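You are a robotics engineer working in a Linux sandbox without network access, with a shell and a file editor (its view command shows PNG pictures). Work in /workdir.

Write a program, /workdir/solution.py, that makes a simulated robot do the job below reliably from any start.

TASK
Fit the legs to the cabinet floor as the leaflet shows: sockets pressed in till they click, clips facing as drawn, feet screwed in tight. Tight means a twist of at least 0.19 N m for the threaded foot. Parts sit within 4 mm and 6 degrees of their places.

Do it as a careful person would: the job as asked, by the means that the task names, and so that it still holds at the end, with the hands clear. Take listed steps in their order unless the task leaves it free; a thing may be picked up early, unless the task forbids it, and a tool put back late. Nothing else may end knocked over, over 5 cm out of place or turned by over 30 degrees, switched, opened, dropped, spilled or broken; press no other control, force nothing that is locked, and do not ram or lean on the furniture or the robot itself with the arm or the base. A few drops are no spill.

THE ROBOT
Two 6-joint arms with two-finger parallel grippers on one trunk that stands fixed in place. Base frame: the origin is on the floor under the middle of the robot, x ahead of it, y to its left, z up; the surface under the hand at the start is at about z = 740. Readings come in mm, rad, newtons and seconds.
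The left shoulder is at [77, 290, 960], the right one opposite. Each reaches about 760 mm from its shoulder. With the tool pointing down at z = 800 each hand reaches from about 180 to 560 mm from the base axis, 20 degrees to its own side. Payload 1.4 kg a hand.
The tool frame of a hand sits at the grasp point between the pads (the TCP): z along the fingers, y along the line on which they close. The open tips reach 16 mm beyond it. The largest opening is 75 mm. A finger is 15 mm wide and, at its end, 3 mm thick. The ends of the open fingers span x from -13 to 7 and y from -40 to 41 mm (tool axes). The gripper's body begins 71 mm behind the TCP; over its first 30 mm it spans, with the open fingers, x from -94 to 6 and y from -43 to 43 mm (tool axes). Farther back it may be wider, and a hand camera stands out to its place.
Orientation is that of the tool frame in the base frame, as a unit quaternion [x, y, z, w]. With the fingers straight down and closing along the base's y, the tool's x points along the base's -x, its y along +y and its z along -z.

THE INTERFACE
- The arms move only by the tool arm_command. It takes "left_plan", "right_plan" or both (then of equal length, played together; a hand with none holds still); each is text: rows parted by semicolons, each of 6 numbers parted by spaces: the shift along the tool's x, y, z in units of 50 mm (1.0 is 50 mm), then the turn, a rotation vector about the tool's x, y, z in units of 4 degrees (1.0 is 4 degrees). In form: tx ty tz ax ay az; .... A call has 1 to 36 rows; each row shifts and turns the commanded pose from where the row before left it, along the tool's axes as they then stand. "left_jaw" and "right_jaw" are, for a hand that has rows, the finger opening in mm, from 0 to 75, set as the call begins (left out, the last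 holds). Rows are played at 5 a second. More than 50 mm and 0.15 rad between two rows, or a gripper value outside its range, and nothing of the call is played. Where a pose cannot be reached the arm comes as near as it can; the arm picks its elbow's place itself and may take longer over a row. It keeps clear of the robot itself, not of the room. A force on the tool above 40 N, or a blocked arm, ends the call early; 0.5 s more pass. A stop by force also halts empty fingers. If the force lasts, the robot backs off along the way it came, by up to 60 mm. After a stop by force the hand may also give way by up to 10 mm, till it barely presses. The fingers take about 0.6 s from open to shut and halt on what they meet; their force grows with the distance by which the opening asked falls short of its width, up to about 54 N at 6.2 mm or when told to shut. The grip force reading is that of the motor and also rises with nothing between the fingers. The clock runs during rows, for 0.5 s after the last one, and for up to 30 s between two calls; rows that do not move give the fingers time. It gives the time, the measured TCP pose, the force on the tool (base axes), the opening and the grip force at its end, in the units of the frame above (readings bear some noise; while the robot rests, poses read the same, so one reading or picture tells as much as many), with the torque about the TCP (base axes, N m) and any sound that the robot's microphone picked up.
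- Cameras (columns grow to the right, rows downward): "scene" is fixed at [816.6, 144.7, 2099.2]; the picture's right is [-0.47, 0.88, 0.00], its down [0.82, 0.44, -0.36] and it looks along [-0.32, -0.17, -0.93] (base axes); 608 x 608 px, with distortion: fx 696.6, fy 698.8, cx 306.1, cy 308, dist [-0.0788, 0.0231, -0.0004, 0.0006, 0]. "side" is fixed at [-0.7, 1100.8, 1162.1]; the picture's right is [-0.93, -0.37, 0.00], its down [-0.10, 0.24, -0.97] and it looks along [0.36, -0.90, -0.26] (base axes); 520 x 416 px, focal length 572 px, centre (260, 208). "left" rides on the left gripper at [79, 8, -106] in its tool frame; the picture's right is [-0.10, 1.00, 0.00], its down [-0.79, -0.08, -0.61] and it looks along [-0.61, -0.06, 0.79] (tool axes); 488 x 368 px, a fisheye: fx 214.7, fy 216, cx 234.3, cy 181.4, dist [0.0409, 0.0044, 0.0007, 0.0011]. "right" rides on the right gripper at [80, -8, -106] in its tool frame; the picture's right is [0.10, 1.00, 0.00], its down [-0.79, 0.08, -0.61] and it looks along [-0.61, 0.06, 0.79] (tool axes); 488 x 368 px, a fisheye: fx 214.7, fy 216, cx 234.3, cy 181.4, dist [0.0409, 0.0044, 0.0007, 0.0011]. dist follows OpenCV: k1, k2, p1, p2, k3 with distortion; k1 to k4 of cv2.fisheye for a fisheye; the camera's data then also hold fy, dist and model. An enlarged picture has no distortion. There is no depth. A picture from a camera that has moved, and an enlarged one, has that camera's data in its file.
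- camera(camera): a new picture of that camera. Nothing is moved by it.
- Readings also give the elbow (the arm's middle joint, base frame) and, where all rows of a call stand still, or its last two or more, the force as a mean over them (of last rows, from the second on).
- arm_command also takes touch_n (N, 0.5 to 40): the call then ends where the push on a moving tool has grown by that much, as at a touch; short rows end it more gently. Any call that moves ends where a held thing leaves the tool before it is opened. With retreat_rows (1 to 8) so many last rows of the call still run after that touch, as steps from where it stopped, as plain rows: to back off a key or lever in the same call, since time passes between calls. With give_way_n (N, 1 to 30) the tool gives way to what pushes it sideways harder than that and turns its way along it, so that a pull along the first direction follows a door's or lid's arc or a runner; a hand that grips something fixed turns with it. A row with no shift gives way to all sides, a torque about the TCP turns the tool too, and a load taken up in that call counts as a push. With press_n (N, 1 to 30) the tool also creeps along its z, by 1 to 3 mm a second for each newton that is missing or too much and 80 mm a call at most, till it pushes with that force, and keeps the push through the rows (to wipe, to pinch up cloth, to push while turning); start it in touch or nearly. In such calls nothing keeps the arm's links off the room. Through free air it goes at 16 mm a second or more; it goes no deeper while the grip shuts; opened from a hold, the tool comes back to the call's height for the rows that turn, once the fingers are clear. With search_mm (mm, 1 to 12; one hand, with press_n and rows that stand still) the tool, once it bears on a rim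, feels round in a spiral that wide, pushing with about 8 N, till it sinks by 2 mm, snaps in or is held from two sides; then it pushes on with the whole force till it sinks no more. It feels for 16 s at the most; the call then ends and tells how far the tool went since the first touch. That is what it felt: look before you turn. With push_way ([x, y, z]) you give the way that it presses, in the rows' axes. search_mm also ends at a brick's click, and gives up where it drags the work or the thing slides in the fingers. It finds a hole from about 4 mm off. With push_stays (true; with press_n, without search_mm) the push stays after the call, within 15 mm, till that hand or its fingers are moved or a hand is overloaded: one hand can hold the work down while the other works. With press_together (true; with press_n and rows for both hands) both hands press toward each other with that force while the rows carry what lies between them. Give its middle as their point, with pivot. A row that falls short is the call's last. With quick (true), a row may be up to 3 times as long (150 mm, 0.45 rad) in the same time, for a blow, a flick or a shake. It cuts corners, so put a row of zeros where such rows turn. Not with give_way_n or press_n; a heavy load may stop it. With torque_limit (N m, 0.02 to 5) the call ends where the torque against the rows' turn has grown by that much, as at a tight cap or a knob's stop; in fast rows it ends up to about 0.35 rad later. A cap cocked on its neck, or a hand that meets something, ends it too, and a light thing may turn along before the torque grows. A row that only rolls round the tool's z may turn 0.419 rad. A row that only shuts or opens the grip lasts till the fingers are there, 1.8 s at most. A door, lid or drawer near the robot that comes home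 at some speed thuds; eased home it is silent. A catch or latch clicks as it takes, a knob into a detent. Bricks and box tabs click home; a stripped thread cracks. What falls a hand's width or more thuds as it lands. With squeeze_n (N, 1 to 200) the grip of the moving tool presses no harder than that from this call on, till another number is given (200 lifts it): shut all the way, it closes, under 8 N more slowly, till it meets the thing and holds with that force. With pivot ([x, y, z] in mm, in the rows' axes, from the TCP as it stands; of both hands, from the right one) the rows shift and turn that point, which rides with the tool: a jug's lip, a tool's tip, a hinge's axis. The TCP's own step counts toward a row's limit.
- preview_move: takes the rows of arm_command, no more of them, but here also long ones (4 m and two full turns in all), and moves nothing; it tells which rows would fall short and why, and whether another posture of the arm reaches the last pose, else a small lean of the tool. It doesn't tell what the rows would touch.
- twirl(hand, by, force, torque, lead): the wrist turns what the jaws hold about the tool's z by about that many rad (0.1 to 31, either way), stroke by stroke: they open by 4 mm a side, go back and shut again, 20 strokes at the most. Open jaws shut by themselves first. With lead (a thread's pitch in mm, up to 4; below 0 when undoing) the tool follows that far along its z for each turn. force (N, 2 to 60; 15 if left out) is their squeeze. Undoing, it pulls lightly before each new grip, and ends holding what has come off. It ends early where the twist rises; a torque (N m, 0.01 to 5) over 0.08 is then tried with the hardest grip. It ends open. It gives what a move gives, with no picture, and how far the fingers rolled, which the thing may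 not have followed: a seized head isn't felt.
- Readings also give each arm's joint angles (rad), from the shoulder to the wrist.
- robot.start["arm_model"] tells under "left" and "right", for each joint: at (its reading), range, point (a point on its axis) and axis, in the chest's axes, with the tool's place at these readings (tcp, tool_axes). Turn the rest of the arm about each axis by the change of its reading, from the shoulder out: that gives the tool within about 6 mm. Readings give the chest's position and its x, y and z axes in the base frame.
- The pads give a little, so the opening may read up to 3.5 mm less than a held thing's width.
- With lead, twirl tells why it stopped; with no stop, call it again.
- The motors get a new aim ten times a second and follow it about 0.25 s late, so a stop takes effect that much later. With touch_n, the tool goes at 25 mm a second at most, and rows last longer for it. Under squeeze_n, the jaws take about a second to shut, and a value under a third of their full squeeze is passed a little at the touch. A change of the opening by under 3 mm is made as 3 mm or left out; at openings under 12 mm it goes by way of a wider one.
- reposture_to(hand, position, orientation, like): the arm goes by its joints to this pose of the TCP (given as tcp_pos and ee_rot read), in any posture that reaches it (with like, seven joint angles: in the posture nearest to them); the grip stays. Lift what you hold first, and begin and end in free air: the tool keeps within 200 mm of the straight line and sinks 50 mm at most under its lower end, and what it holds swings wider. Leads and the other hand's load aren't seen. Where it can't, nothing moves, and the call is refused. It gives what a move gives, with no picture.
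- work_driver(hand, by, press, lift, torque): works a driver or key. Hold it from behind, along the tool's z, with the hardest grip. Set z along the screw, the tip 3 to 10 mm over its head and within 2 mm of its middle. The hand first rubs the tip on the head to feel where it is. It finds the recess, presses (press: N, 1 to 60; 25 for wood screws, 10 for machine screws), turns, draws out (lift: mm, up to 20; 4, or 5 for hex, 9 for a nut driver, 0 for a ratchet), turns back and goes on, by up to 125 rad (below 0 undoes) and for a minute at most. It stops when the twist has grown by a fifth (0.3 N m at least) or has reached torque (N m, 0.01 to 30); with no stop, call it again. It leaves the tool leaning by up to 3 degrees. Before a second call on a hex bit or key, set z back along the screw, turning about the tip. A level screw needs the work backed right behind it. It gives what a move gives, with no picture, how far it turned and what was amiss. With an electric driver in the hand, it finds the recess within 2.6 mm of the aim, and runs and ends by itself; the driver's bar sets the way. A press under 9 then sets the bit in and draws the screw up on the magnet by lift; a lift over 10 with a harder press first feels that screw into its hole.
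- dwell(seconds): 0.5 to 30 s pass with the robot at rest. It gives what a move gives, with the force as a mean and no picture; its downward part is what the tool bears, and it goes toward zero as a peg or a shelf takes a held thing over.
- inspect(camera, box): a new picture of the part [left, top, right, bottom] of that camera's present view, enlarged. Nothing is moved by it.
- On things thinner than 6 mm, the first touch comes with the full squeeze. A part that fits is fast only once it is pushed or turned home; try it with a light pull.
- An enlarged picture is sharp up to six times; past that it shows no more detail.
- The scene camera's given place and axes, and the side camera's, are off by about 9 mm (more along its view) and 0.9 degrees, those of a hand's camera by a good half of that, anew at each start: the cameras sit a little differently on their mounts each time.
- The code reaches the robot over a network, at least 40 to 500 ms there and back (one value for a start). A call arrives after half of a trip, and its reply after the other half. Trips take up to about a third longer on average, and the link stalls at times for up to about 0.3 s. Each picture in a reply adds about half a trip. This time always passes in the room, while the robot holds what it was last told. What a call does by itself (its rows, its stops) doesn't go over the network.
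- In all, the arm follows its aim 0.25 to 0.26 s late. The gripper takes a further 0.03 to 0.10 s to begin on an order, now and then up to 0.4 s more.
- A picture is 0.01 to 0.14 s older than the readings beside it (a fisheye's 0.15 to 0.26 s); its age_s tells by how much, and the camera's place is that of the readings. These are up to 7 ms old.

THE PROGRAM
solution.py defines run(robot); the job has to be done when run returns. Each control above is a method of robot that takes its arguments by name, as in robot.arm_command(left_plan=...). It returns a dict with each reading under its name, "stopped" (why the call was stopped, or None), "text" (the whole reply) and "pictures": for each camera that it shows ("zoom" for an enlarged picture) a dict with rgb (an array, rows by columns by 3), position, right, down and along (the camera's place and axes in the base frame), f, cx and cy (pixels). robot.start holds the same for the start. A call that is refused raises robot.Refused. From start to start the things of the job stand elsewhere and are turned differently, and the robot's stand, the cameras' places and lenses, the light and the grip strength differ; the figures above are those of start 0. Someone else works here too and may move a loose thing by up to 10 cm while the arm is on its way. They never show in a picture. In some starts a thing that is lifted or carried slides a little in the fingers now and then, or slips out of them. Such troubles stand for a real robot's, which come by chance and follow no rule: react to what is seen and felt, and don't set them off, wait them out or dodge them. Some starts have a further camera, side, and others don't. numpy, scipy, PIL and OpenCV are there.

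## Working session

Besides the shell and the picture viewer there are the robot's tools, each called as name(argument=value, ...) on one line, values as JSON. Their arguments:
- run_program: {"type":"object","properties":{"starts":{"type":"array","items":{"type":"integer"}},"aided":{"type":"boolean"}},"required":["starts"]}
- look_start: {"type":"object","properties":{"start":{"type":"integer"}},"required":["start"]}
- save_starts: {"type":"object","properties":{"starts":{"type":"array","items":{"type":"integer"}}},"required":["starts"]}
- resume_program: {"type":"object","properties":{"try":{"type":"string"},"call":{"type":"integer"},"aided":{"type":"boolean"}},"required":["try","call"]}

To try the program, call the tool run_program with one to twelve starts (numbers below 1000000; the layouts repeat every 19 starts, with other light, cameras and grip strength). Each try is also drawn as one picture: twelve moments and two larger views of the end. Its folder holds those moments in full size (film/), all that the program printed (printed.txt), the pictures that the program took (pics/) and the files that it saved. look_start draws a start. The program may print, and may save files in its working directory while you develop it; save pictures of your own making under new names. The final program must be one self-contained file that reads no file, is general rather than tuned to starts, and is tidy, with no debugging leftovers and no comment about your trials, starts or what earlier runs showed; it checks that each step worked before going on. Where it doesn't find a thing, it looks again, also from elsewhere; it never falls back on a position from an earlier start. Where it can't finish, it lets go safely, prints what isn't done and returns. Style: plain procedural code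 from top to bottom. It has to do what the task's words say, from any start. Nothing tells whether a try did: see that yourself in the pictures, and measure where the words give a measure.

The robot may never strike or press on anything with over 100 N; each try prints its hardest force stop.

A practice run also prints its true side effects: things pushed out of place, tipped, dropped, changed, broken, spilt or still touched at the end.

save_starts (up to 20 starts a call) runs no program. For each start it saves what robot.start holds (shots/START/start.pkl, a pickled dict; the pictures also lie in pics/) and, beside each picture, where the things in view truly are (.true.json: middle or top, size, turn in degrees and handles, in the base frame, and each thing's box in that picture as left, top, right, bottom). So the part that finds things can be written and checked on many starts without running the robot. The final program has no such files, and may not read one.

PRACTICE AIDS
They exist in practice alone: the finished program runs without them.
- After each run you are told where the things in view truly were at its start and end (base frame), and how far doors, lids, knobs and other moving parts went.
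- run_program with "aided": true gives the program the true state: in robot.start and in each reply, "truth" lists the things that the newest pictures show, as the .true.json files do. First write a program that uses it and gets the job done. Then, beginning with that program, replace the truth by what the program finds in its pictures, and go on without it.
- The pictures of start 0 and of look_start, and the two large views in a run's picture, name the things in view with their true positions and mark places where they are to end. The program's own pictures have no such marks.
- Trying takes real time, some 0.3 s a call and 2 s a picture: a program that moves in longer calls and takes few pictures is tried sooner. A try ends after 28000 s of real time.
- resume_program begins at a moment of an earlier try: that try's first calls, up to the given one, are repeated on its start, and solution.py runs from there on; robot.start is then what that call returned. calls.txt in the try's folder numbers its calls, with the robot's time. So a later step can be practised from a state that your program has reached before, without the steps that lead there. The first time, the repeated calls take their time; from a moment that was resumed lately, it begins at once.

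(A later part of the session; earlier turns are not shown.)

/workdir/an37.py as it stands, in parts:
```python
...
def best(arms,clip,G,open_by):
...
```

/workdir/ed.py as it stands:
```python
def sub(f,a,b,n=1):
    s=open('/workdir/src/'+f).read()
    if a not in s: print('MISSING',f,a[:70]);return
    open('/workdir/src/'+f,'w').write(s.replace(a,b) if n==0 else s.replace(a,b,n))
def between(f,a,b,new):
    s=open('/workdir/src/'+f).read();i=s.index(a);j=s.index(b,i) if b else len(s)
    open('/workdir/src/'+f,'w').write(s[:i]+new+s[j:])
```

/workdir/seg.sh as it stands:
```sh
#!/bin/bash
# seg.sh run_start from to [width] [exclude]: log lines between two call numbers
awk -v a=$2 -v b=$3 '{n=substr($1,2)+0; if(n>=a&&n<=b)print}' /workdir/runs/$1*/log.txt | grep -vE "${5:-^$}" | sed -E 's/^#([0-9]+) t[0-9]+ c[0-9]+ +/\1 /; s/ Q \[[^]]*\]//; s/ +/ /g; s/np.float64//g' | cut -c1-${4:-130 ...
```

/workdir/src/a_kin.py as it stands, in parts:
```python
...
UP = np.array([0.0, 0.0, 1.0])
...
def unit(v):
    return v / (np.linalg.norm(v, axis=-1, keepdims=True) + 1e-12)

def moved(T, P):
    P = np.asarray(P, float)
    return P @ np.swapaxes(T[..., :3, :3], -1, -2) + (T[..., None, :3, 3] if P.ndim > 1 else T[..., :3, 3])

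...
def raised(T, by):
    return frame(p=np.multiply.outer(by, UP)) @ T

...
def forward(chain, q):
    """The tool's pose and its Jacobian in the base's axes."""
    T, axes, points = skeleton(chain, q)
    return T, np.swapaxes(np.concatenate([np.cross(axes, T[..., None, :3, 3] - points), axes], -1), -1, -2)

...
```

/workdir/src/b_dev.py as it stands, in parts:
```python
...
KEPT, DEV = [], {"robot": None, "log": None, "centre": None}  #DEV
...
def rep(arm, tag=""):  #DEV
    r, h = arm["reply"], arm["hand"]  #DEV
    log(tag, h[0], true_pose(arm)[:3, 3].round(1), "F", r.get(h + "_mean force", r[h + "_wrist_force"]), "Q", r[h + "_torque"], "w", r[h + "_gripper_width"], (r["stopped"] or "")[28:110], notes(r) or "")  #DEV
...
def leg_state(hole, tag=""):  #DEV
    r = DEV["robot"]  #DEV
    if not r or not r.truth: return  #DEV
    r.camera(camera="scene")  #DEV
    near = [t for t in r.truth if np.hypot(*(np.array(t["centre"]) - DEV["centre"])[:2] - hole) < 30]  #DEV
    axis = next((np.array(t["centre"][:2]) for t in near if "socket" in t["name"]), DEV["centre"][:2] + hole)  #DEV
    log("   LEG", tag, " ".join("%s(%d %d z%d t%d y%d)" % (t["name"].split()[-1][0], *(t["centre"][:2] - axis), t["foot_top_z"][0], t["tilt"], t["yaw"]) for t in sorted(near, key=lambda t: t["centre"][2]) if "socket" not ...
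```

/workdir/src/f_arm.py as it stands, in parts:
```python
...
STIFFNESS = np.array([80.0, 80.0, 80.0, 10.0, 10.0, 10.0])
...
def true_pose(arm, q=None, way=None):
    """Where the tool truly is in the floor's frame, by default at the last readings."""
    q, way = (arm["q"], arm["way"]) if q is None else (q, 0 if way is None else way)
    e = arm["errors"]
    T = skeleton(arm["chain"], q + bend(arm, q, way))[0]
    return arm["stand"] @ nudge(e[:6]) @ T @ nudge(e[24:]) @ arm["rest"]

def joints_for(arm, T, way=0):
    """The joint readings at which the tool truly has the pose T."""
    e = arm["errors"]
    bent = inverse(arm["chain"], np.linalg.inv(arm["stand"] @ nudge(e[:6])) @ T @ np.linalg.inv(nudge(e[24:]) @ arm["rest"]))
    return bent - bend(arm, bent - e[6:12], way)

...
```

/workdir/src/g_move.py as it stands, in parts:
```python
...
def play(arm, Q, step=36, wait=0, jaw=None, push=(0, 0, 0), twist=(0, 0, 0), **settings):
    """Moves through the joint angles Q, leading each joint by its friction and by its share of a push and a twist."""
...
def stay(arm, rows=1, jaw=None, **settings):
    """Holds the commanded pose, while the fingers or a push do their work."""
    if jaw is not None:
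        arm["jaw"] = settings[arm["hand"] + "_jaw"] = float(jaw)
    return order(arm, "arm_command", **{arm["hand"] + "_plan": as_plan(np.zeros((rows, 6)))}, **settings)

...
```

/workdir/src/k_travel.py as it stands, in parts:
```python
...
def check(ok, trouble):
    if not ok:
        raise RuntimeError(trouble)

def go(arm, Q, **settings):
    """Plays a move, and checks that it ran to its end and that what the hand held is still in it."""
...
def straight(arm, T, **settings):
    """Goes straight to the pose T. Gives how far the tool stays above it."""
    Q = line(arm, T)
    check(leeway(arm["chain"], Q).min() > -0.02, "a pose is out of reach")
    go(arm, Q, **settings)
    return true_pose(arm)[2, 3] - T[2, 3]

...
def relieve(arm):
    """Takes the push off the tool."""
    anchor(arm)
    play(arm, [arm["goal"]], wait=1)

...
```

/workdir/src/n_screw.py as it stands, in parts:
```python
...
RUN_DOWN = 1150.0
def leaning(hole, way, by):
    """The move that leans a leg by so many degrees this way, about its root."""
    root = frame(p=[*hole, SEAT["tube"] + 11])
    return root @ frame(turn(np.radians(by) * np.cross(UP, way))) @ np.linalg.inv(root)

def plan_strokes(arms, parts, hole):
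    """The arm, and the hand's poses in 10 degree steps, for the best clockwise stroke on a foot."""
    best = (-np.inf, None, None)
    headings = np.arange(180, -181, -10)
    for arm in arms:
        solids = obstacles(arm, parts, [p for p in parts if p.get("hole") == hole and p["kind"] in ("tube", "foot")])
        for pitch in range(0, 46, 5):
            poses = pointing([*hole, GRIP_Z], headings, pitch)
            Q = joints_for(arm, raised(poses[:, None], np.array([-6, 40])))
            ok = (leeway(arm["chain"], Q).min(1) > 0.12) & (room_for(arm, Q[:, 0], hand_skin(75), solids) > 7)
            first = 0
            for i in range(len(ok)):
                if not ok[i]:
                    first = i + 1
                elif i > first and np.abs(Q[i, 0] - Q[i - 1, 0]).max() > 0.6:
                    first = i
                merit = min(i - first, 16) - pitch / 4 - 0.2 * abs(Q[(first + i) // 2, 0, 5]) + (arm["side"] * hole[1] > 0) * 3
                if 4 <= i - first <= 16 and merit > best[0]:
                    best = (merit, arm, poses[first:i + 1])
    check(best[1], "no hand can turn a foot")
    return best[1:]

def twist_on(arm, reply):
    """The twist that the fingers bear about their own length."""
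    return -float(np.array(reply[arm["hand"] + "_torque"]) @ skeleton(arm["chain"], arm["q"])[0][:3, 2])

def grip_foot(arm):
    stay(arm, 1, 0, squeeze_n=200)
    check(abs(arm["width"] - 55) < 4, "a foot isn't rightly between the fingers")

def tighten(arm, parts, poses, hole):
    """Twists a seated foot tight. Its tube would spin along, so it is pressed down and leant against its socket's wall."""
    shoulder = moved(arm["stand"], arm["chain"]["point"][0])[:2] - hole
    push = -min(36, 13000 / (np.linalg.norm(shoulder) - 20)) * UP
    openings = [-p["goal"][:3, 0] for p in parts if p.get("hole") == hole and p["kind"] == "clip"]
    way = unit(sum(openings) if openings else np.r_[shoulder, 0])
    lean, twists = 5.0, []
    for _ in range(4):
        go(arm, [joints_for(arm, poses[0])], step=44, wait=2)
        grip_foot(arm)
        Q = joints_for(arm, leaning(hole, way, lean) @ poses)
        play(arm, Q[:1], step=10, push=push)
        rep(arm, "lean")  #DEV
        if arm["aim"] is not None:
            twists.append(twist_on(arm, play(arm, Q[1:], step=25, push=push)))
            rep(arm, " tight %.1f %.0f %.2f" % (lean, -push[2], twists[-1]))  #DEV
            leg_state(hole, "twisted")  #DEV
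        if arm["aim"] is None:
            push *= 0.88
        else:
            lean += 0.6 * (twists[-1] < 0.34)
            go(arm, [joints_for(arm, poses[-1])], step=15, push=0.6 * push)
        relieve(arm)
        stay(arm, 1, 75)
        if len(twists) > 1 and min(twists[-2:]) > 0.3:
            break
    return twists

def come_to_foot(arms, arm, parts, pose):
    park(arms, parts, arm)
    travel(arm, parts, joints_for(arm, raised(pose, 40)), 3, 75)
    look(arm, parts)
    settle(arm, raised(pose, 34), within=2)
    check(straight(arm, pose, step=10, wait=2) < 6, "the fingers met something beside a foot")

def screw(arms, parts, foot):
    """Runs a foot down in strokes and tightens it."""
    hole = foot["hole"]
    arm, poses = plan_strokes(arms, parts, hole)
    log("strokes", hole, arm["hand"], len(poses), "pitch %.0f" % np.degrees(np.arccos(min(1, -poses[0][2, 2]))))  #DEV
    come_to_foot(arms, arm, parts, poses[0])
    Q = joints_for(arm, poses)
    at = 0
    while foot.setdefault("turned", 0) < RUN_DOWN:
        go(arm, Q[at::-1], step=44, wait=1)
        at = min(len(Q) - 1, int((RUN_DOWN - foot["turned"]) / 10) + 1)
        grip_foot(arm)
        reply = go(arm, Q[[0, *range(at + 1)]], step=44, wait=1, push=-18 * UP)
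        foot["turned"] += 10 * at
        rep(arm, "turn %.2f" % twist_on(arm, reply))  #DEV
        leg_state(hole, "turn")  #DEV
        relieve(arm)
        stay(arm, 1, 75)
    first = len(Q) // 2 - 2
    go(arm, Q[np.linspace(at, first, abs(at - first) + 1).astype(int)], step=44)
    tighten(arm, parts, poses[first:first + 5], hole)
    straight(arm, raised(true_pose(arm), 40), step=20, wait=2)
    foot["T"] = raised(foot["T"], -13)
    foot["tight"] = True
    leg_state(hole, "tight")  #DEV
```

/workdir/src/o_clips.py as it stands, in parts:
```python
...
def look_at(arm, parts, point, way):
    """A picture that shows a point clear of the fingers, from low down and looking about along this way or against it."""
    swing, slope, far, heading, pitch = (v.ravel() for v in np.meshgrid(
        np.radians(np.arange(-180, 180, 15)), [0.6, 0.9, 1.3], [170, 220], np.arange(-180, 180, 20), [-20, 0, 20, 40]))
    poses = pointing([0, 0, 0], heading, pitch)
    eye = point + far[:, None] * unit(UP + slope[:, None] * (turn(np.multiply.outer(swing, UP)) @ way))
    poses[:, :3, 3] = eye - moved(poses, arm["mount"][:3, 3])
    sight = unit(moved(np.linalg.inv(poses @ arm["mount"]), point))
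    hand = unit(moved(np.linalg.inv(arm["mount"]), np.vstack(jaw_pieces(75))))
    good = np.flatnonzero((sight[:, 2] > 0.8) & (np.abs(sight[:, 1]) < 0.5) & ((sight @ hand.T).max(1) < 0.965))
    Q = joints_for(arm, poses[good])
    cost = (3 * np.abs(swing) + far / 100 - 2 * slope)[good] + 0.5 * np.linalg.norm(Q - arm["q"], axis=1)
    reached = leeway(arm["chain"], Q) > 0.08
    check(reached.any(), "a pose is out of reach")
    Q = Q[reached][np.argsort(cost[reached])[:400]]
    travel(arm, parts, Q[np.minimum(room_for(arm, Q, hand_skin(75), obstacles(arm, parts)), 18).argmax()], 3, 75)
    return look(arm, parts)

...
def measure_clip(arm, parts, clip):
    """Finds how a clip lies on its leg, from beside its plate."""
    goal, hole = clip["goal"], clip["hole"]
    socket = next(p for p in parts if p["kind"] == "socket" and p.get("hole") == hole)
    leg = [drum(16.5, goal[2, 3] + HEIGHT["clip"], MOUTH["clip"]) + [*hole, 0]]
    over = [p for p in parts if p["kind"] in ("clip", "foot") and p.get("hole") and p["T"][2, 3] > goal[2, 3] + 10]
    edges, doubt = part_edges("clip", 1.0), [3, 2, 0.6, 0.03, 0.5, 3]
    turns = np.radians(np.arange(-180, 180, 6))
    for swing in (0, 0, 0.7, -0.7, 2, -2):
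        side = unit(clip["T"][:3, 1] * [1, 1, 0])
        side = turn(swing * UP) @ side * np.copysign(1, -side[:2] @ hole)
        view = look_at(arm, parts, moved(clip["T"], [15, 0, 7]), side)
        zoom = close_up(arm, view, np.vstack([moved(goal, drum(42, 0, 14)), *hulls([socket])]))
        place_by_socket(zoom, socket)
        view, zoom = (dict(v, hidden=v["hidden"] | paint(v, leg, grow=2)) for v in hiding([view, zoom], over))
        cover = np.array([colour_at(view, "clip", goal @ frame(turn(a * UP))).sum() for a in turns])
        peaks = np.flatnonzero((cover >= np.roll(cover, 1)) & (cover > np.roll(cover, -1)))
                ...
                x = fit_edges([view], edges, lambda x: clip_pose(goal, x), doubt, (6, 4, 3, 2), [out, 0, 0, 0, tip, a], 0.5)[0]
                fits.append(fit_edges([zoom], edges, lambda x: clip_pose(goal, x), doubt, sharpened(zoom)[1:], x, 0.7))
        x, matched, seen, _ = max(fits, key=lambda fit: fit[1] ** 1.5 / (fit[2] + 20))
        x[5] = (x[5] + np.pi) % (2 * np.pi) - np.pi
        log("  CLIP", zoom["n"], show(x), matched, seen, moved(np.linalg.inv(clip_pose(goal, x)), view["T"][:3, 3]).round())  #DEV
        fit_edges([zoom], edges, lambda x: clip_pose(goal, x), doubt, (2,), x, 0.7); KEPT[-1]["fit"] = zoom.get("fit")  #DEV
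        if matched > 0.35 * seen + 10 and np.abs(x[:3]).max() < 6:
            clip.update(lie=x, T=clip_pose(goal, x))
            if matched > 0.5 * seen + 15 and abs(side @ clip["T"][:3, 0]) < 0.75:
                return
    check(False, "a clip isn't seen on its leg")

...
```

```bash
cd /workdir; python3 - <<'EOF'
from ed import *
sub('o_clips.py','cost = (3 * np.abs(swing) + far','cost = (3 * np.arcsin(np.abs(np.sin(swing))) + np.abs(swing) / 5 + far')
sub('o_clips.py','''    for swing in (0, 0, 0.7, -0.7, 2, -2):''','''    for swing in (0, 0, 0.6, -0.6, 1.2, -1.2):''')
sub('o_clips.py','''            if matched > 0.5 * seen + 15 and abs(side @ clip["T"][:3, 0]) < 0.75:
                return''','''            eye = moved(np.linalg.inv(clip["T"]), view["T"][:3, 3])
            if matched > 0.5 * seen + 15 and (swing or abs(x[5]) > 0.35 or abs(eye[0] - 15) < 1.2 * abs(eye[1])):
                return''')
between('n_screw.py','def plan_strokes','    best = ','''def plan_strokes(arms, parts, hole, most=16):
    """The arm, and the hand's poses in at most so many steps of 10 degrees, for the best clockwise stroke on a foot."""
''')
sub('n_screw.py','''                merit = min(i - first, 16) - pitch / 4 - 0.2 * abs(Q[(first + i) // 2, 0, 5]) + (arm["side"] * hole[1] > 0) * 3
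                if 4 <= i - first <= 16 and merit > best[0]:''','''                first = max(first, i - most)
                if i - first < 4:
                    continue
                merit = i - first - pitch / 4 - 0.2 * abs(Q[(first + i) // 2, 0, 5]) + (arm["side"] * hole[1] > 0) * 3
                if merit > best[0]:''')
between('n_screw.py','def tighten','def come_to_foot','''def hardest_push(arm, Q):
    """The push straight down, in N, at which the soft joints have given so far that the arm would soon count as blocked."""
    give = np.sum(forward(arm["chain"], Q)[1][:, 2] ** 2 / STIFFNESS, 1).max() / 1000
    return min(36, 112 / give)

def tighten(arm, parts, hole):
    """Twists a seated foot tight. Its tube would spin along, so it is pressed down and leant against its socket's wall."""
    poses = plan_strokes([arm], parts, hole, 4)[1]
    push = hardest_push(arm, joints_for(arm, poses))
    openings = [-p["goal"][:3, 0] for p in parts if p.get("hole") == hole and p["kind"] == "clip"]
    way = unit(sum(openings) if openings else np.r_[moved(arm["stand"], arm["chain"]["point"][0])[:2] - hole, 0])
    lean, twists = 5.0, []
    for _ in range(9):
        straight(arm, poses[0], step=44, wait=2)
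        grip_foot(arm)
        Q = joints_for(arm, leaning(hole, way, lean) @ poses)
        play(arm, Q[:1], step=10, push=-push * UP)
        rep(arm, "lean")  #DEV
        if arm["aim"] is not None:
            twists.append(twist_on(arm, play(arm, Q[1:], step=25, push=-push * UP)))
            rep(arm, " tight %.1f %.0f %.2f" % (lean, push, twists[-1]))  #DEV
            leg_state(hole, "twisted")  #DEV
        if arm["aim"] is None:
            push *= 0.9
        else:
            lean += 0.8 * (twists[-1] < 0.38)
            go(arm, [joints_for(arm, poses[-1])], step=15, push=-0.6 * push * UP)
        relieve(arm)
        stay(arm, 1, 75)
        if len(twists) > 1 and min(twists[-2:]) > 0.35 or lean > 8.5:
            break
    check(max(twists, default=0) > 0.24, "a foot isn't felt to be tight")

''')
between('n_screw.py','    at = 0\n','    straight(arm, raised(true_pose(arm), 40), step=20, wait=2)','''    at, push = 0, min(18, 0.85 * hardest_push(arm, Q))
    while foot.setdefault("turned", 0) < RUN_DOWN:
        go(arm, Q[at::-1], step=44, wait=1)
        grip_foot(arm)
        reply = play(arm, Q[[0, *range(min(len(Q), int((RUN_DOWN - foot["turned"]) / 10) + 2))]], step=44, wait=1, push=-push * UP)
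        push *= 0.85 if reply["stopped"] else 1
        check(push > 8, "a foot can't be turned")
        at = np.abs(Q - (arm["q"] if arm["aim"] is None else arm["goal"])).max(1).argmin()
        foot["turned"] += 10 * at
        rep(arm, "turn %.2f" % twist_on(arm, reply))  #DEV
        leg_state(hole, "turn")  #DEV
        relieve(arm)
        stay(arm, 1, 75)
    middle = len(Q) // 2
    go(arm, Q[np.linspace(at, middle, abs(at - middle) + 1).astype(int)], step=44)
    tighten(arm, parts, hole)
''')
sub('n_screw.py','push *= 0.85 if reply["stopped"] else 1','push *= 0.85 if arm["aim"] is None else 1')
sub('n_screw.py','    middle = len(Q) // 2\n    go(arm, Q[np.linspace(at, middle, abs(at - middle) + 1)','    half = len(Q) // 2\n    go(arm, Q[np.linspace(at, half, abs(at - half) + 1)')
EOF
./seg.sh 041_start64 255 290 150 "settle|look|floor"; echo; ./seg.sh 041_start64 440 480 150 "settle|look|floor"; echo; ./seg.sh 041_start75 330 358 170 "settle|look|floor"
```

```text
255 truth hover tube [ 83. 160. 859.] est-truth [ 3.5 -0.9 -1.3] tilt 2/0.1 yaw 68.0 [806.0, 912.0]
256 enter 9.5 l [ 85. 160.4 875. ] F [6.08, -2.24, 10.0] w 31.1 
261 held (-0.4 -0.3 0.6 | -0.1 0.3 0.0) 0.0 142 150 1
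262 zoom (0.0 0.1 -0.1 | 0.0 0.2 -0.0) -0.0 145 165 swell 2.2
262 truth held tube [-24. 69. 875.] est-truth [ 2.5 -1.2 -0.8] tilt 3/0.5 yaw 68.0 [822.0, 929.0]
268 truth hover tube [ 83. 162. 857.] est-truth [ 3.1 -1.2 -1.2] tilt 2/0.1 yaw 68.0 [804.0, 910.0]
271 truth hover tube [ 82. 162. 858.] est-truth [ 3.3 -1.1 -1.6] tilt 3/0.4 yaw 68.0 [805.0, 911.0]
272 enter 9.8 l [ 84. 161.7 875.2] F [5.51, -2.95, 9.97] w 31.1 
277 held (-0.4 -0.3 0.6 | -0.1 0.3 0.1) 0.0 144 151 1
278 zoom (-0.0 -0.1 -0.0 | -0.1 0.2 0.0) -0.0 146 166 swell 2.2
278 truth held tube [-24. 69. 877.] est-truth [ 2.4 -1.7 -1. ] tilt 3/0.6 yaw 68.0 [824.0, 931.0]
282 truth hover tube [ 82. 161. 858.] est-truth [ 2.5 -1.5 -1.4] tilt 2/0.1 yaw 68.0 [805.0, 911.0]
283 enter 9.7 l [ 82.1 160.9 875.1] F [5.34, -2.12, 10.15] w 31.1 
286 FAILED to put in
288 held (2.8 -0.1 -3.4 | -0.1 2.4 0.1) -0.0 147 147 1
289 zoom (2.7 0.0 -3.4 | -0.0 1.9 0.0) -0.0 151 164 swell -0.5
289 truth held tube [ 72. 110. 867.] est-truth [-0.6 0.5 0.2] tilt 3/2.3 yaw 45.0 [813.0, 920.0]

440 plan 7.1
440 MOVE ('clip', (-85.0, 160.0), 0, 90) left [ 60. 430. 759.] pitch 5 w 41.2 
442 refit (0.2 -0.1 0.2 | 0.0 -0.0 0.4) 0.63
442 truth refit clip [ 65. 428. 759.] est-truth [0.5 1.3 0.2] tilt 0/0.0 yaw 78.0/78.8 [752.0, 766.0]
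444 refit (0.5 -0.5 0.1 | 0.0 0.0 0.1) 0.67
444 truth refit clip [ 65. 428. 759.] est-truth [0.9 0.8 0.3] tilt 0/0.0 yaw 78.0/78.9 [752.0, 766.0]
447 down 1.1 l [ 52.8 431.5 772.4] F [0.19, -0.64, 2.4] w 57.5 
449 shut l [ 52.5 431.7 770.4] F [0.78, -0.69, 3.98] w 39.7 
452 held (0.5 -0.0 -0.6 | -0.0 0.8 -0.0) 1.4 140 153 1
453 zoom (0.6 0.1 0.1 | 0.3 -0.7 -0.0) 0.9 141 168 swell -1.9
453 truth held clip [-25. 126. 910.] est-truth [0. 0.7 0.6] tilt 0/1.0 yaw -178.0/-179.6 [903.0, 917.0]
453 lean (0.1 0.1 0.0 | 0.2 0.1 0.0) 94 120 top [ 0.36 -0.29]
453 truth lean tube [-84. 160. 827.] est-truth [-0.8 -0.1 -0.5] tilt 0/0.3 yaw -111.0 [774.0, 879.0]
457 truth hover clip [-85. 172. 890.] est-truth [0.5 1. 0.3] tilt 1/0.2 yaw -179.0/179.8 [882.0, 897.0]
457 lean (0.1 0.0 0.0 | 0.3 0.1 0.0) 71 83 top [ 0.26 -0.38]
457 truth lean tube [-84. 160. 827.] est-truth [-0.9 -0.1 -0.5] tilt 0/0.3 yaw -111.0 [774.0, 879.0]
458 enter -1.3 l [-84.8 159.7 883.8] F [-0.3, -0.92, 2.08] w 39.7 
459 seat 0.3 l [-85.5 160. 818.5] F [1.24, -1.11, 5.73] w 39.7 
460 truth seated clip [-86. 173. 807.] est-truth [0.4 0.3 0.3] tilt 1/0.3 yaw -179.0/179.9 [800.0, 815.0]
464 truth DONE clip [-86. 175. 809.] est-truth [ 1. -2. -2.] tilt 15/0.0 yaw -179.0/-180.0 [795.0, 822.0]
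464 CHECKPOINT 464 done 10
465 plan 13.6
465 MOVE ('clip', (-85.0, 160.0), (14.0), 180) right [-145. -354. 759.] pitch 20 w 41.2 
469 refit (1.6 0.1 -0.1 | -0.0 0.0 -0.0) 0.72
469 truth refit clip [-141. -349. 759.] est-truth [ 0.1 0.7 -0.1] tilt 0/0.0 yaw 143.0/143.4 [752.0, 766.0]
471 refit (0.7 -0.3 0.1 | 0.0 -0.0 -0.1) 0.75
471 truth refit clip [-141. -349. 759.] est-truth [ 0.8 1. -0. ] tilt 0/0.0 yaw 143.0/143.3 [752.0, 766.0]
473 down -0.6 r [-145.7 -355.4 769.7] F [0.36, -0.59, 2.34] w 58.2 
475 shut r [-146.2 -355.4 769.5] F [0.74, -0.24, 3.13] w 40.7 
478 held (-3.4 0.1 -1.1 | -0.2 -3.9 0.0) -15.8 93 188 11
479 zoom (-3.7 -0.1 -2.6 | 0.0 -1.7 0.1) -14.9 147 205 swell -1.1
479 truth held clip [-118. 90. 911.] est-truth [-0.6 -0.3 0.8] tilt 0/2.2 yaw -105.0/-105.0 [904.0, 918.0]
479 FAILED to put in
479 SETBACK a clip can't be set down 

332 truth DONE clip [-86. 175. 808.] est-truth [ 1. -2. -1.] tilt 10/0.0 yaw -179.0/-180.0 [797.0, 819.0]
332 CHECKPOINT 332 done 10
333 plan 10.4
333 MOVE ('clip', (-85.0, 160.0), (14.0), 180) right [ -64. -359. 759.] pitch 10 w 41.2 
337 refit (0.2 0.3 -0.1 | -0.0 -0.0 0.4) 0.77
337 truth refit clip [ -60. -356. 759.] est-truth [ 0.8 0.2 -0.1] tilt 0/0.0 yaw 118.0/118.0 [752.0, 766.0]
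339 refit (0.3 -0.0 -0.3 | 0.0 0.0 -0.3) 0.76
339 truth refit clip [ -60. -356. 759.] est-truth [ 1. 0.2 -0.4] tilt 0/0.0 yaw 118.0/117.7 [752.0, 766.0]
341 down -0.1 r [ -69.4 -360.5 770.4] F [0.67, -0.13, 2.32] w 58.6 
343 shut r [ -71. -360.6 769.1] F [-1.45, -0.32, 1.84] w 40.5 
346 held (1.9 -0.0 -1.5 | 0.1 -3.0 0.0) 0.7 78 103 1
347 zoom (-1.0 -0.4 -2.9 | -0.9 5.3 -0.1) -0.9 133 194 swell -0.0
347 truth held clip [-39. 55. 908.] est-truth [-0.5 0. 0.9] tilt 0/5.2 yaw -91.0/-90.5 [901.0, 915.0]
347 lean (-0.0 -0.0 0.0 | 0.3 -0.0 0.0) 12 13 top [-0.08 -0.59]
347 truth lean tube [-86. 160. 827.] est-truth [ 1. 0.2 -0.5] tilt 0/0.4 yaw -117.0 [774.0, 879.0]
350 truth hover clip [-95. 161. 887.] est-truth [-0.7 0.1 2.2] tilt 5/0.3 yaw -91.0/-90.1 [878.0, 896.0]
350 lean (0.1 0.0 0.0 | -0.8 2.2 0.0) 8 18 top [3.74 1.3 ]
350 truth lean tube [-86. 160. 827.] est-truth [ 1. 0.2 -0.5] tilt 0/0.4 yaw -117.0 [774.0, 879.0]
353 truth hover clip [-97. 161. 887.] est-truth [-0.4 -0.1 1.7] tilt 5/0.4 yaw -91.0/-90.1 [878.0, 896.0]
353 lean (0.0 0.1 0.0 | 0.0 0.8 0.0) 12 22 top [ 1.43 -0. ]
353 truth lean tube [-86. 160. 827.] est-truth [ 1. 0.2 -0.5] tilt 0/0.4 yaw -117.0 [774.0, 879.0]
354 enter -3.8 r [-84.5 160.4 877.9] F [0.6, 1.08, 1.83] w 40.5 
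355 STOP None ["right hand out of reach, approached as far as the arm can: row 8 (row 8: the arm would meet the robot's body; short by 3.0 mm and 0.0 rad)"]
355 SETBACK a move was stopped 
358 SETBACK a clip can't be set down 
```

```bash
cd /workdir; grep -H "SETBACK\|FAILED\|HEARD" runs/041_start*/log.txt runs/050_start*/log.txt | grep -v "set down\|out of reach\|start126\|start130" | sed -E 's/runs\/0(..)_start//; s/\/log.txt//; s/ t[0-9]+ c[0-9]+//' | cut -c1-100 | awk '{k=$0; sub(/:#[0-9]+/,"",k); if(k!=p) print; p=k}'; ./seg.sh 041_start53 88 97 150 "settle|floor"; echo;  ./seg.sh 041_start53 128 140 150 "settle|floor"
```

```text
49:#1007 SETBACK there is no clear way for the arm 
53:#53 SETBACK a move was stopped 
53:#96 SETBACK a socket isn't seen where it was 
53:#139 SETBACK a socket isn't rightly between the fingers 
53:#1334 SETBACK a move was stopped 
58:#400 SETBACK a clip isn't rightly between the fingers 
58:#980 SETBACK a clip isn't seen on its leg 
58:#1179 SETBACK a clip doesn't stay as drawn 
58:#1518 SETBACK a move was stopped 
60:#552 SETBACK a foot isn't seen where it was 
60:#683 FAILED to put in
60:#695 SETBACK a foot isn't seen where it was 
60:#1252 SETBACK a move was stopped 
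60:#1853 SETBACK a clip doesn't stay as drawn 
61:#589 FAILED to put in
61:#601 SETBACK a foot isn't seen where it was 
61:#1409 SETBACK a clip doesn't stay as drawn 
64:#286 FAILED to put in
65:#877 SETBACK a move was stopped 
69:#411 FAILED to put in
73:#379 FAILED to put in
74:#267 SETBACK a tube isn't seen where it was 
75:#355 SETBACK a move was stopped 
129:#235 FAILED to put in
89 look 330/363 (1.3 -0.2 -0.3 | -0.1 -0.2 0.0) (0.6 -0.2 -0.2 | -0.1 -0.0 0.0)
90 found socket (0, 0) [ -35. -272. 772.] 0.95 [('socket', (0, 0), 0.84, 0.95), ('foot', (0, 180), 0.81, 0.54)]
90 truth socket [ -35. -272. 772.] est-truth [-0.3 0. 0.5] tilt 0/0.0 yaw -90.0 [752.0, 793.0]
90 found socket (0, 0) [-120. -272. 772.] 0.91 [('socket', (0, 0), 0.81, 0.91), ('foot', (0, 180), 0.8, 0.67)]
90 truth socket [-120. -272. 772.] est-truth [-0.1 -0. 0.5] tilt 0/0.0 yaw -90.0 [752.0, 793.0]
90 found socket (0, 0) [-35. 272. 772.] 0.92 [('socket', (0, 0), 0.81, 0.92), ('foot', (0, 180), 0.76, 0.49)]
90 truth socket [-35. 272. 772.] est-truth [-0.2 0. 0.5] tilt 0/0.0 yaw -90.0 [752.0, 793.0]
90 found foot (0, 0) [ 37. -345. 774.] 0.89 [('foot', (0, 0), 0.79, 0.89), ('foot', (0, 62), 0.68, 0.44)]
90 truth foot [ 37. -345. 774.] est-truth [-0.4 0.2 -0. ] tilt 0/0.0 yaw -90.0 [752.0, 796.0]
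90 found clip (0, 0) [ -45. -361. 759.] 0.82 [('clip', (0, 0), 0.79, 0.82), ('clip', (0, 90), 0.53, 0.18)]
90 truth clip [ -50. -361. 759.] est-truth [ 0.2 -0.7 0. ] tilt 0/0.0 yaw -84.0/-83.8 [752.0, 766.0]
90 found clip (0, 0) [-45. 360. 759.] 0.80 [('clip', (0, 0), 0.78, 0.8), ('clip', (90, 0), 0.4, 0.2)]
90 truth clip [-50. 359. 759.] est-truth [ 0.2 1.2 -0. ] tilt 0/0.0 yaw -88.0/-88.2 [752.0, 766.0]
90 found clip (0, 0) [-129. -360. 759.] 0.76 [('clip', (0, 0), 0.77, 0.76), ('clip', (0, 90), 0.5, 0.13)]
90 truth clip [-133. -360. 759.] est-truth [-0.6 -0.1 0. ] tilt 0/0.0 yaw -92.0/-91.7 [752.0, 766.0]
90 found socket (0, 0) [-123. 307. 772.] 0.89 [('socket', (0, 0), 0.75, 0.89), ('foot', (0, 180), 0.74, 0.59)]
90 truth socket [-123. 307. 772.] est-truth [-0.2 0.1 0.5] tilt 0/0.0 yaw -79.0 [752.0, 793.0]
90 found foot (0, 0) [ 37. 345. 774.] 0.87 [('foot', (0, 0), 0.72, 0.87), ('foot', (0, 62), 0.6, 0.41)]
90 truth foot [ 37. 345. 774.] est-truth [-0.5 0.2 -0. ] tilt 0/0.0 yaw -90.0 [752.0, 796.0]
90 found clip (0, 0) [-144. 417. 759.] 0.83 [('clip', (0, 0), 0.65, 0.83), ('clip', (0, 90), 0.37, 0.2)]
90 truth clip [-139. 415. 759.] est-truth [-0.1 0.7 -0. ] tilt 0/0.0 yaw 71.0/71.3 [752.0, 766.0]
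90 found foot (0, 0) [ 120. -345. 774.] 0.73 [('foot', (0, 0), 0.59, 0.73), ('foot', (0, 62), 0.53, 0.44)]
90 truth foot [ 120. -345. 774.] est-truth [-0.5 0.3 -0. ] tilt 0/0.0 yaw -90.0 [752.0, 796.0]
90 found foot (0, 0) [135. 382. 774.] 0.83 [('foot', (0, 0), 0.58, 0.83), ('foot', (0, 62), 0.53, 0.29)]
90 truth foot [135. 382. 774.] est-truth [-0.1 0.3 -0. ] tilt 0/0.0 yaw 68.0 [752.0, 796.0]
90 found tube (0, 0) [ 43. 262. 804.] 0.69 [('tube', (0, 0), 0.46, 0.69)]
90 truth tube [ 43. 262. 804.] est-truth [ 0. -0.3 0.5] tilt 0/0.0 yaw -90.0 [752.0, 857.0]
90 found tube (0, 0) [ 43. -262. 804.] 0.68 [('tube', (0, 0), 0.6, 0.68)]
90 truth tube [ 43. -262. 804.] est-truth [-0.3 0.1 0.5] tilt 0/0.0 yaw -90.0 [752.0, 857.0]
90 found tube (0, 0) [ 109. -262. 804.] 0.57 [('tube', (0, 0), 0.46, 0.57)]
90 truth tube [ 109. -262. 804.] est-truth [-0.5 0.2 0.5] tilt 0/0.0 yaw -90.0 [752.0, 857.0]
90 found tube (0, 0) [ -3. 418. 804.] 0.55 [('tube', (0, 0), 0.27, 0.55)]
90 truth tube [ -3. 418. 804.] est-truth [ 0.1 -0.2 0.5] tilt 0/0.0 yaw -147.0 [752.0, 857.0]
90 CHECKPOINT 90 done 0
91 plan 5.4
91 MOVE ('socket', (85.0, 160.0), 0, 0) left [-35. 272. 772.] pitch 5 w 41 
94 look 183/187 (0.2 0.2 1.3 | -0.0 0.3 -0.1) (0.3 0.1 0.9 | -0.0 0.2 -0.1)
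94 refit (0.3 -0.0 -0.1 | -0.0 -0.0 0.0) 0.74
94 truth refit socket [-35. 272. 772.] est-truth [0.2 0. 0.4] tilt 0/0.0 yaw -90.0 [752.0, 793.0]
96 look 100/106 (1.5 0.5 -0.3 | 0.1 -0.3 0.2) (0.6 -0.1 -0.5 | 0.0 0.0 0.0)
96 tint socket [-35. 272. 772.] 2839 -0.2977664
96 refit (-3.1 0.1 0.0 | 0.0 -0.0 -0.0) 0.01
96 SETBACK a socket isn't seen where it was 

128 found socket (0, 0) [ -35. -272. 772.] 0.94 [('socket', (0, 0), 0.83, 0.94), ('foot', (0, 180), 0.8, 0.56)]
128 truth socket [ -35. -272. 772.] est-truth [-0.3 0. 0.5] tilt 0/0.0 yaw -90.0 [752.0, 793.0]
128 found socket (0, 0) [-120. -272. 772.] 0.93 [('socket', (0, 0), 0.82, 0.93), ('foot', (0, 180), 0.79, 0.58)]
128 truth socket [-120. -272. 772.] est-truth [-0.2 0.1 0.5] tilt 0/0.0 yaw -90.0 [752.0, 793.0]
128 found socket (0, 0) [-61. 288. 772.] 0.94 [('socket', (0, 0), 0.8, 0.94), ('foot', (0, 180), 0.76, 0.5)]
128 truth socket [-61. 288. 772.] est-truth [-0.2 0.4 0.5] tilt 0/0.0 yaw -90.0 [752.0, 793.0]
128 found clip (0, 0) [-45. 361. 759.] 0.85 [('clip', (0, 0), 0.79, 0.85), ('clip', (90, 0), 0.4, 0.21)]
128 truth clip [-50. 359. 759.] est-truth [0.4 1.5 0. ] tilt 0/0.0 yaw -88.0/-88.4 [752.0, 766.0]
128 found clip (0, 0) [ -45. -361. 759.] 0.87 [('clip', (0, 0), 0.79, 0.87), ('clip', (90, 0), 0.41, 0.19)]
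128 truth clip [ -50. -361. 759.] est-truth [ 0.3 -0.7 0. ] tilt 0/0.0 yaw -84.0/-83.7 [752.0, 766.0]
128 found foot (0, 0) [ 36. -345. 774.] 0.90 [('foot', (0, 0), 0.78, 0.9), ('foot', (0, 62), 0.69, 0.46)]
128 truth foot [ 37. -345. 774.] est-truth [-0.5 0.3 -0. ] tilt 0/0.0 yaw -90.0 [752.0, 796.0]
128 found clip (0, 0) [-129. -360. 759.] 0.76 [('clip', (0, 0), 0.78, 0.76), ('clip', (90, 0), 0.4, 0.17)]
128 truth clip [-133. -360. 759.] est-truth [-0.6 -0. 0. ] tilt 0/0.0 yaw -92.0/-91.7 [752.0, 766.0]
128 found socket (0, 0) [-123. 307. 772.] 0.92 [('socket', (0, 0), 0.75, 0.92), ('foot', (0, 180), 0.76, 0.57)]
128 truth socket [-123. 307. 772.] est-truth [-0.1 0.1 0.5] tilt 0/0.0 yaw -79.0 [752.0, 793.0]
128 found foot (0, 0) [ 37. 345. 774.] 0.89 [('foot', (0, 0), 0.73, 0.89), ('foot', (0, 62), 0.6, 0.43)]
128 truth foot [ 37. 345. 774.] est-truth [-0.5 0.1 -0. ] tilt 0/0.0 yaw -90.0 [752.0, 796.0]
128 found clip (0, 0) [-144. 417. 759.] 0.85 [('clip', (0, 0), 0.66, 0.85)]
128 truth clip [-139. 415. 759.] est-truth [ 0. 0.8 -0. ] tilt 0/0.0 yaw 71.0/71.2 [752.0, 766.0]
128 found foot (0, 0) [135. 382. 774.] 0.84 [('foot', (0, 0), 0.59, 0.84), ('foot', (0, 62), 0.54, 0.38)]
128 truth foot [135. 382. 774.] est-truth [-0.1 0. -0. ] tilt 0/0.0 yaw 68.0 [752.0, 796.0]
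128 found foot (0, 0) [ 119. -345. 774.] 0.73 [('foot', (0, 0), 0.59, 0.73), ('foot', (0, 62), 0.55, 0.42)]
128 truth foot [ 120. -345. 774.] est-truth [-0.5 0.3 -0. ] tilt 0/0.0 yaw -90.0 [752.0, 796.0]
128 found tube (0, 0) [ 43. 262. 804.] 0.71 [('tube', (0, 0), 0.45, 0.71)]
128 truth tube [ 43. 262. 804.] est-truth [ 0.1 -0.4 0.5] tilt 0/0.0 yaw -90.0 [752.0, 857.0]
128 found tube (0, 0) [ 43. -262. 804.] 0.72 [('tube', (0, 0), 0.61, 0.72)]
128 truth tube [ 43. -262. 804.] est-truth [-0.4 0.2 0.5] tilt 0/0.0 yaw -90.0 [752.0, 857.0]
128 found tube (0, 0) [ 109. -262. 804.] 0.69 [('tube', (0, 0), 0.49, 0.69), ('tube', (0, 90), 0.27, 0.18)]
128 truth tube [ 109. -262. 804.] est-truth [-0.4 0.2 0.5] tilt 0/0.0 yaw -90.0 [752.0, 857.0]
128 found tube (0, 0) [ -3. 418. 805.] 0.55 [('tube', (0, 0), 0.35, 0.55)]
128 truth tube [ -3. 418. 804.] est-truth [ 0.1 -0.2 0.5] tilt 0/0.0 yaw -147.0 [752.0, 857.0]
128 CHECKPOINT 128 done 0
129 plan 5.1
129 MOVE ('socket', (85.0, 160.0), 0, 0) left [-61. 288. 772.] pitch 0 w 41 
132 look 299/305 (0.0 -0.1 0.3 | 0.3 0.1 0.2) (0.0 -0.2 0.3 | 0.2 0.0 0.2)
132 refit (-0.2 0.4 -0.1 | -0.0 -0.0 -0.0) 0.75
132 truth refit socket [-61. 288. 772.] est-truth [-0.4 0.7 0.4] tilt 0/0.0 yaw -90.0 [752.0, 793.0]
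134 look 189/196 (0.4 0.9 0.2 | 0.1 -0.2 -0.2) (0.2 0.6 0.1 | -0.0 -0.1 -0.2)
134 refit (0.2 -0.4 -0.1 | -0.0 -0.0 -0.0) 0.75
134 truth refit socket [-61. 288. 772.] est-truth [-0.2 0.3 0.3] tilt 0/0.0 yaw -90.0 [752.0, 793.0]
136 down 3.5 l [-53.8 285.6 790.3] F [-1.32, 0.96, 6.79] w 58.0 
139 shut l [-48.3 283.1 788.9] F [-1.74, 1.18, 10.34] w 36.4 
139 SETBACK a socket isn't rightly between the fingers 
```

```bash
cd /workdir; cat src/l_survey.py src/e_locate.py; cat sv.py
```

```text
# Places of the left hand, with its heading, from which to look over the bench; the right hand takes their mirror images.
LOOKOUTS = [[(-70, 110, 950, -20), (-20, 250, 945, 50), (-70, 340, 960, 0), (-20, 400, 945, -45), (50, 350, 935, 10)],
            [(20, 40, 950, -60), (30, 200, 960, 0), (-120, 280, 950, 70), (-120, 400, 950, -20), (110, 380, 930, 30), (110, 270, 930, -30)]]
ZOOMS = [(-190, 290, 190, 470), (-190, 200, -470, -190), (-190, 170, -230, 230)]

def scene_zoom(arms, region):
    """An enlarged picture of the scene camera that shows this part of the bench, with the robot's pixels hidden."""
    scene = WORLD["scene"]
    uv = np.clip(project(scene, block(*region, TABLE_Z, TABLE_Z + 120)), 0, scene["rgb"].shape[1::-1])
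    view = view_of(arms[0]["robot"].inspect(camera="scene", box=[int(v) for v in (*uv.min(0), *uv.max(0))])["pictures"]["zoom"])
    view["T"] = scene["T"] @ np.linalg.inv(scene["given"]) @ view["T"]
    pieces = [moved(arms[0]["stand"], SHELF)]
    for arm in arms:
        joints = moved(arm["stand"], skeleton(arm["chain"], arm["q"])[2])[1:, None] + drum(50, -40, 40, 8)
        pieces += [np.vstack(ends) for ends in zip(joints, joints[1:])] + [moved(true_pose(arm), V) for V in jaw_pieces(75) + PALM + CAMERA]
    view["hidden"] = paint(view, pieces, grow=8)
    keep(view)  #DEV
    return view

def floor_slide(arms, parts):
    """The pose that the scene camera now sees the floor in."""
    view = scene_zoom(arms, ZOOMS[2])
    view["hidden"] |= paint(view, hulls(parts), grow=3)
    P, way, layer = bench_edges(view["T"][:3, 3], open_holes(parts))
    edges = P[layer == BLUE], way[layer == BLUE], layer[layer == BLUE]
    for anywhere, reaches in ((False, (4, 3, 2, 2)), (False, (20, 12, 7, 4, 2, 2)), (True, (14, 10, 7, 4, 2, 2))):
        rough = find_floor(view) if anywhere else np.eye(4)
        place = lambda x: rough @ frame(turn(x[2] * UP), [x[0], x[1], 0])
        x, matched, seen, H = fit_edges([view], lambda eye: edges, place, [10, 10, 0.04], reaches, None, 0.3)
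        log("  floor", show(gap(np.eye(4), place(x))), matched, seen, np.diag(np.linalg.inv(H))[:2] ** 0.5)  #DEV
        if matched > 0.75 * seen and np.diag(np.linalg.inv(H))[:2].max() < 0.15:
            return place(x)
    return np.eye(4)

def place_scene(arms):
    """Finds the floor, and with it where the robot stands and where the scene camera truly is."""
    scene = view_of(arms[0]["robot"].camera(camera="scene")["pictures"]["scene"])
    stand = np.linalg.inv(find_floor(scene))
    scene.update(given=scene["T"], T=stand @ scene["T"])
    scene["hidden"] = paint(scene, [SHELF], stand, 6)
    matched, seen, _ = locate(scene, HOLES, np.r_[[10] * 3, [0.016] * 3], 0.03)
    log("scene", matched, seen)  #DEV
    check(matched > max(100, 0.4 * seen), "the floor isn't found")
    WORLD["scene"] = scene
    for arm in arms:
        arm["stand"] = stand
    scene["T"] = np.linalg.inv(floor_slide(arms, [])) @ scene["T"]

def follow_floor(arms, parts):
    """If the floor has slid, moves all that isn't fitted to it the other way in its frame."""
    back = np.linalg.inv(floor_slide(arms, parts))
    corners = np.array([(*hole, FLOOR_Z) for hole in HOLES])
    if np.abs(moved(back, corners) - corners).max() > 0.6:
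        WORLD["bench"] = back @ WORLD["bench"]
        for thing in [WORLD["scene"]] + [p for p in parts if not p.get("hole")]:
            thing["T"] = back @ thing["T"]
        for arm in arms:
            arm["stand"] = back @ arm["stand"]
            arm["sights"] = [(q, way, back @ T, weight) for q, way, T, weight in arm["sights"]]
        log("  SLID", show(gap(WORLD["bench"], np.eye(4))))  #DEV

def look_from(arm, parts, x, y, z, heading):
    travel(arm, parts, within_reach(arm, pointing([x, arm["side"] * y, z], arm["side"] * heading)), 2, 75)
    return look(arm, parts)

def get_to_know(arm):
    """Learns how an arm's readings err and where its camera sits, over the bare floor."""
    for x, y, heading in ((-90, 100, -20), (-50, 70, -40), (-20, 100, 0)):
        look_from(arm, [], x + 20, y + 10, 950, heading)
        look_from(arm, [], x, y, 865, heading)
        seated = seat_camera(arm)
        go(arm, [within_reach(arm, raised(true_pose(arm), 80))])
        if seated and len(arm["sights"]) > 1:
            return
    check(False, "the %s hand's camera doesn't find the floor" % arm["hand"])

def survey(arms, parts):
    """Looks over the whole bench for the parts that are not yet fitted, and again from elsewhere if some are in doubt."""
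    fitted = [p for p in parts if p.get("hole")]
    follow_floor(arms, parts)
    views = [scene_zoom(arms, region) for region in ZOOMS]
    shift = np.random.uniform(-1, 1, 4) * [25, 25, 0, 15] * bool(parts)
    for lookouts in LOOKOUTS:
        for arm in arms:
            if not arm["sights"]:
                get_to_know(arm)
            views += [look_from(arm, fitted, *(place + shift)) for place in lookouts]
            park(arms, fitted)
        found = find_parts(views, fitted)
        for p in found:  #DEV
            log(" found", p["kind"], p["rest"], middle(p).round(), "%.2f" % p["share"], p["rivals"])  #DEV
            versus(p)  #DEV
        for p in found:
            p["failures"] = sum(old.get("failures", 0) for old in parts if np.linalg.norm(middle(old) - middle(p)) < 10)
        if len(fitted + found) == len(JOB) and min(p["share"] for p in found) > 0.45:
            break
    parts[:] = fitted + found

def check_places(view, parts):
    """Checks that the loose parts which the view shows still lie where they did."""
    for part in parts:
        if not part.get("hole") and not part.get("held") and facing([view], middle(part)):
            tint = colour_at(view, part["kind"], part["T"])
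            if len(tint) > 60 and tint.mean() < 0.2: log("   tint", part["kind"], middle(part).round(), len(tint), tint.mean())  #DEV
            check(len(tint) < 60 or tint.mean() > -0.4, "a %s is no longer where it was" % part["kind"])

def but(parts, part):
    return [p for p in parts if p is not part]

def find_floor(view):
    """The floor's rough pose in the frame in which the view is placed, from the white panel and its green edge."""
    step = 4.0
    x, y = np.meshgrid(np.arange(-300, 900, step), np.arange(-650, 650, step), indexing="ij")
    rgb = np.log(sample(view["rgb"], project(view, np.dstack([x, y, np.full(x.shape, FLOOR_Z)]))).astype(np.float32) + 40)
    white, green = rgb[..., 2], np.clip(rgb[..., 1] - rgb[..., 0], -0.1, 0.3)
    u, v = np.meshgrid(*[step * np.arange(-70, 71)] * 2, indexing="ij")
    best = (-np.inf,)
    for yaw in np.radians(np.arange(-30, 31, 1.5)):
        a, b = np.abs(u * np.cos(yaw) + v * np.sin(yaw)), v * np.cos(yaw) - u * np.sin(yaw)
        out = np.maximum(a - FLOOR_X, np.maximum(b - FLOOR_Y + GREEN, -b - FLOOR_Y))
        inside, outside = (out < 0) & (out > -16), (out > 0) & (out < 16)
        stripe = (a < FLOOR_X) & (b > FLOOR_Y - GREEN) & (b < FLOOR_Y)
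        merit = (cv2.filter2D(white, -1, inside / inside.sum() - outside / outside.sum())
                 + cv2.filter2D(green, -1, stripe / stripe.sum() - inside / inside.sum()))
        i = merit.argmax()
        best = max(best, (merit.flat[i], yaw, x.flat[i], y.flat[i]))
    return frame(turn(best[1] * UP), [best[2], best[3], 0])

def locate(view, holes, doubt, sweep=0.0, about=np.eye(4)):
    """Corrects a camera's pose by the floor's and the board's edges in its picture.

    The doubt is that of a nudge of the frame `about` that rides with the camera; sweep is a turn to search over.
    Gives the edge points matched, those in sight and the nudge's information matrix.
    """
    pivot = view["T"] @ about
    edges = bench_edges(view["T"][:3, 3], holes)
    place = lambda x: pivot @ np.linalg.inv(pivot @ nudge(x))
    starts = [np.zeros(6)]
    if sweep:
        P, way, layer = (e[::2] for e in edges)
        uv, n, _ = edge_pixels(view, P, way)
        step = 4 / view["f"][0]
        across = np.arange(-sweep, sweep + 1e-6, step)
        turns = np.array([(a, b, c) for a in across for b in across for c in np.linspace(-0.6, 0.6, 5) * sweep])
        uv = to_pixels(view, moved(np.linalg.inv(view["T"]), P) @ turn(turns))
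        drop = (sample(layers(view), uv - 4 * n) - sample(layers(view), uv + 4 * n))[:, np.arange(len(P)), layer]
        merit = np.sum(np.clip(drop, -0.3, 0.3) * in_sight(view, uv), 1)
        for _ in range(5):
            best = turns[merit.argmax()]
            starts.append(gap(pivot, view["T"] @ frame(turn(best)) @ about))
            merit[np.linalg.norm(turns - best, axis=1) < 2.5 * step] = -1e9
    ways = [(14, 10, 8, 6, 4, 3, 2, 2)] if sweep else [(9, 6, 4, 3, 2, 2), (4, 3, 2, 2)]
    x, matched, seen, H = max((fit_edges([view], lambda eye: edges, place, doubt, reaches, x) for x in starts for reaches in ways),
                              key=lambda fit: fit[1])
    fit_edges([view], lambda eye: edges, place, doubt, (2,), x)  #DEV
    view["T"] = pivot @ nudge(x) @ np.linalg.inv(about)
    return matched, seen, H - np.diag(1 / np.asarray(doubt) ** 2)
# sv.py run cols scale n n n ... [ckN] : montage of kept views (with parts of checkpoint N, else with last fit)
from dev import *
import sys
run,cols,k=sys.argv[1],int(sys.argv[2]),float(sys.argv[3]);ns=[a for a in sys.argv[4:] if a.isdigit()];ck=[a[2:] for a in sys.argv[4:] if a.startswith('ck')]
ims=[]
for n in ns:
    v=load_view(run,n)
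    if 'raw' in sys.argv: v.pop('fit',0);v.pop('hidden',0)
    im=draw_parts(v,load_ck(run,ck[0])[1],k) if ck else draw_fit(v,k,0.8)
    cv2.putText(im,n,(4,16),0,0.6,(0,255,255),2);ims.append(im)
tile(ims,cols)
```

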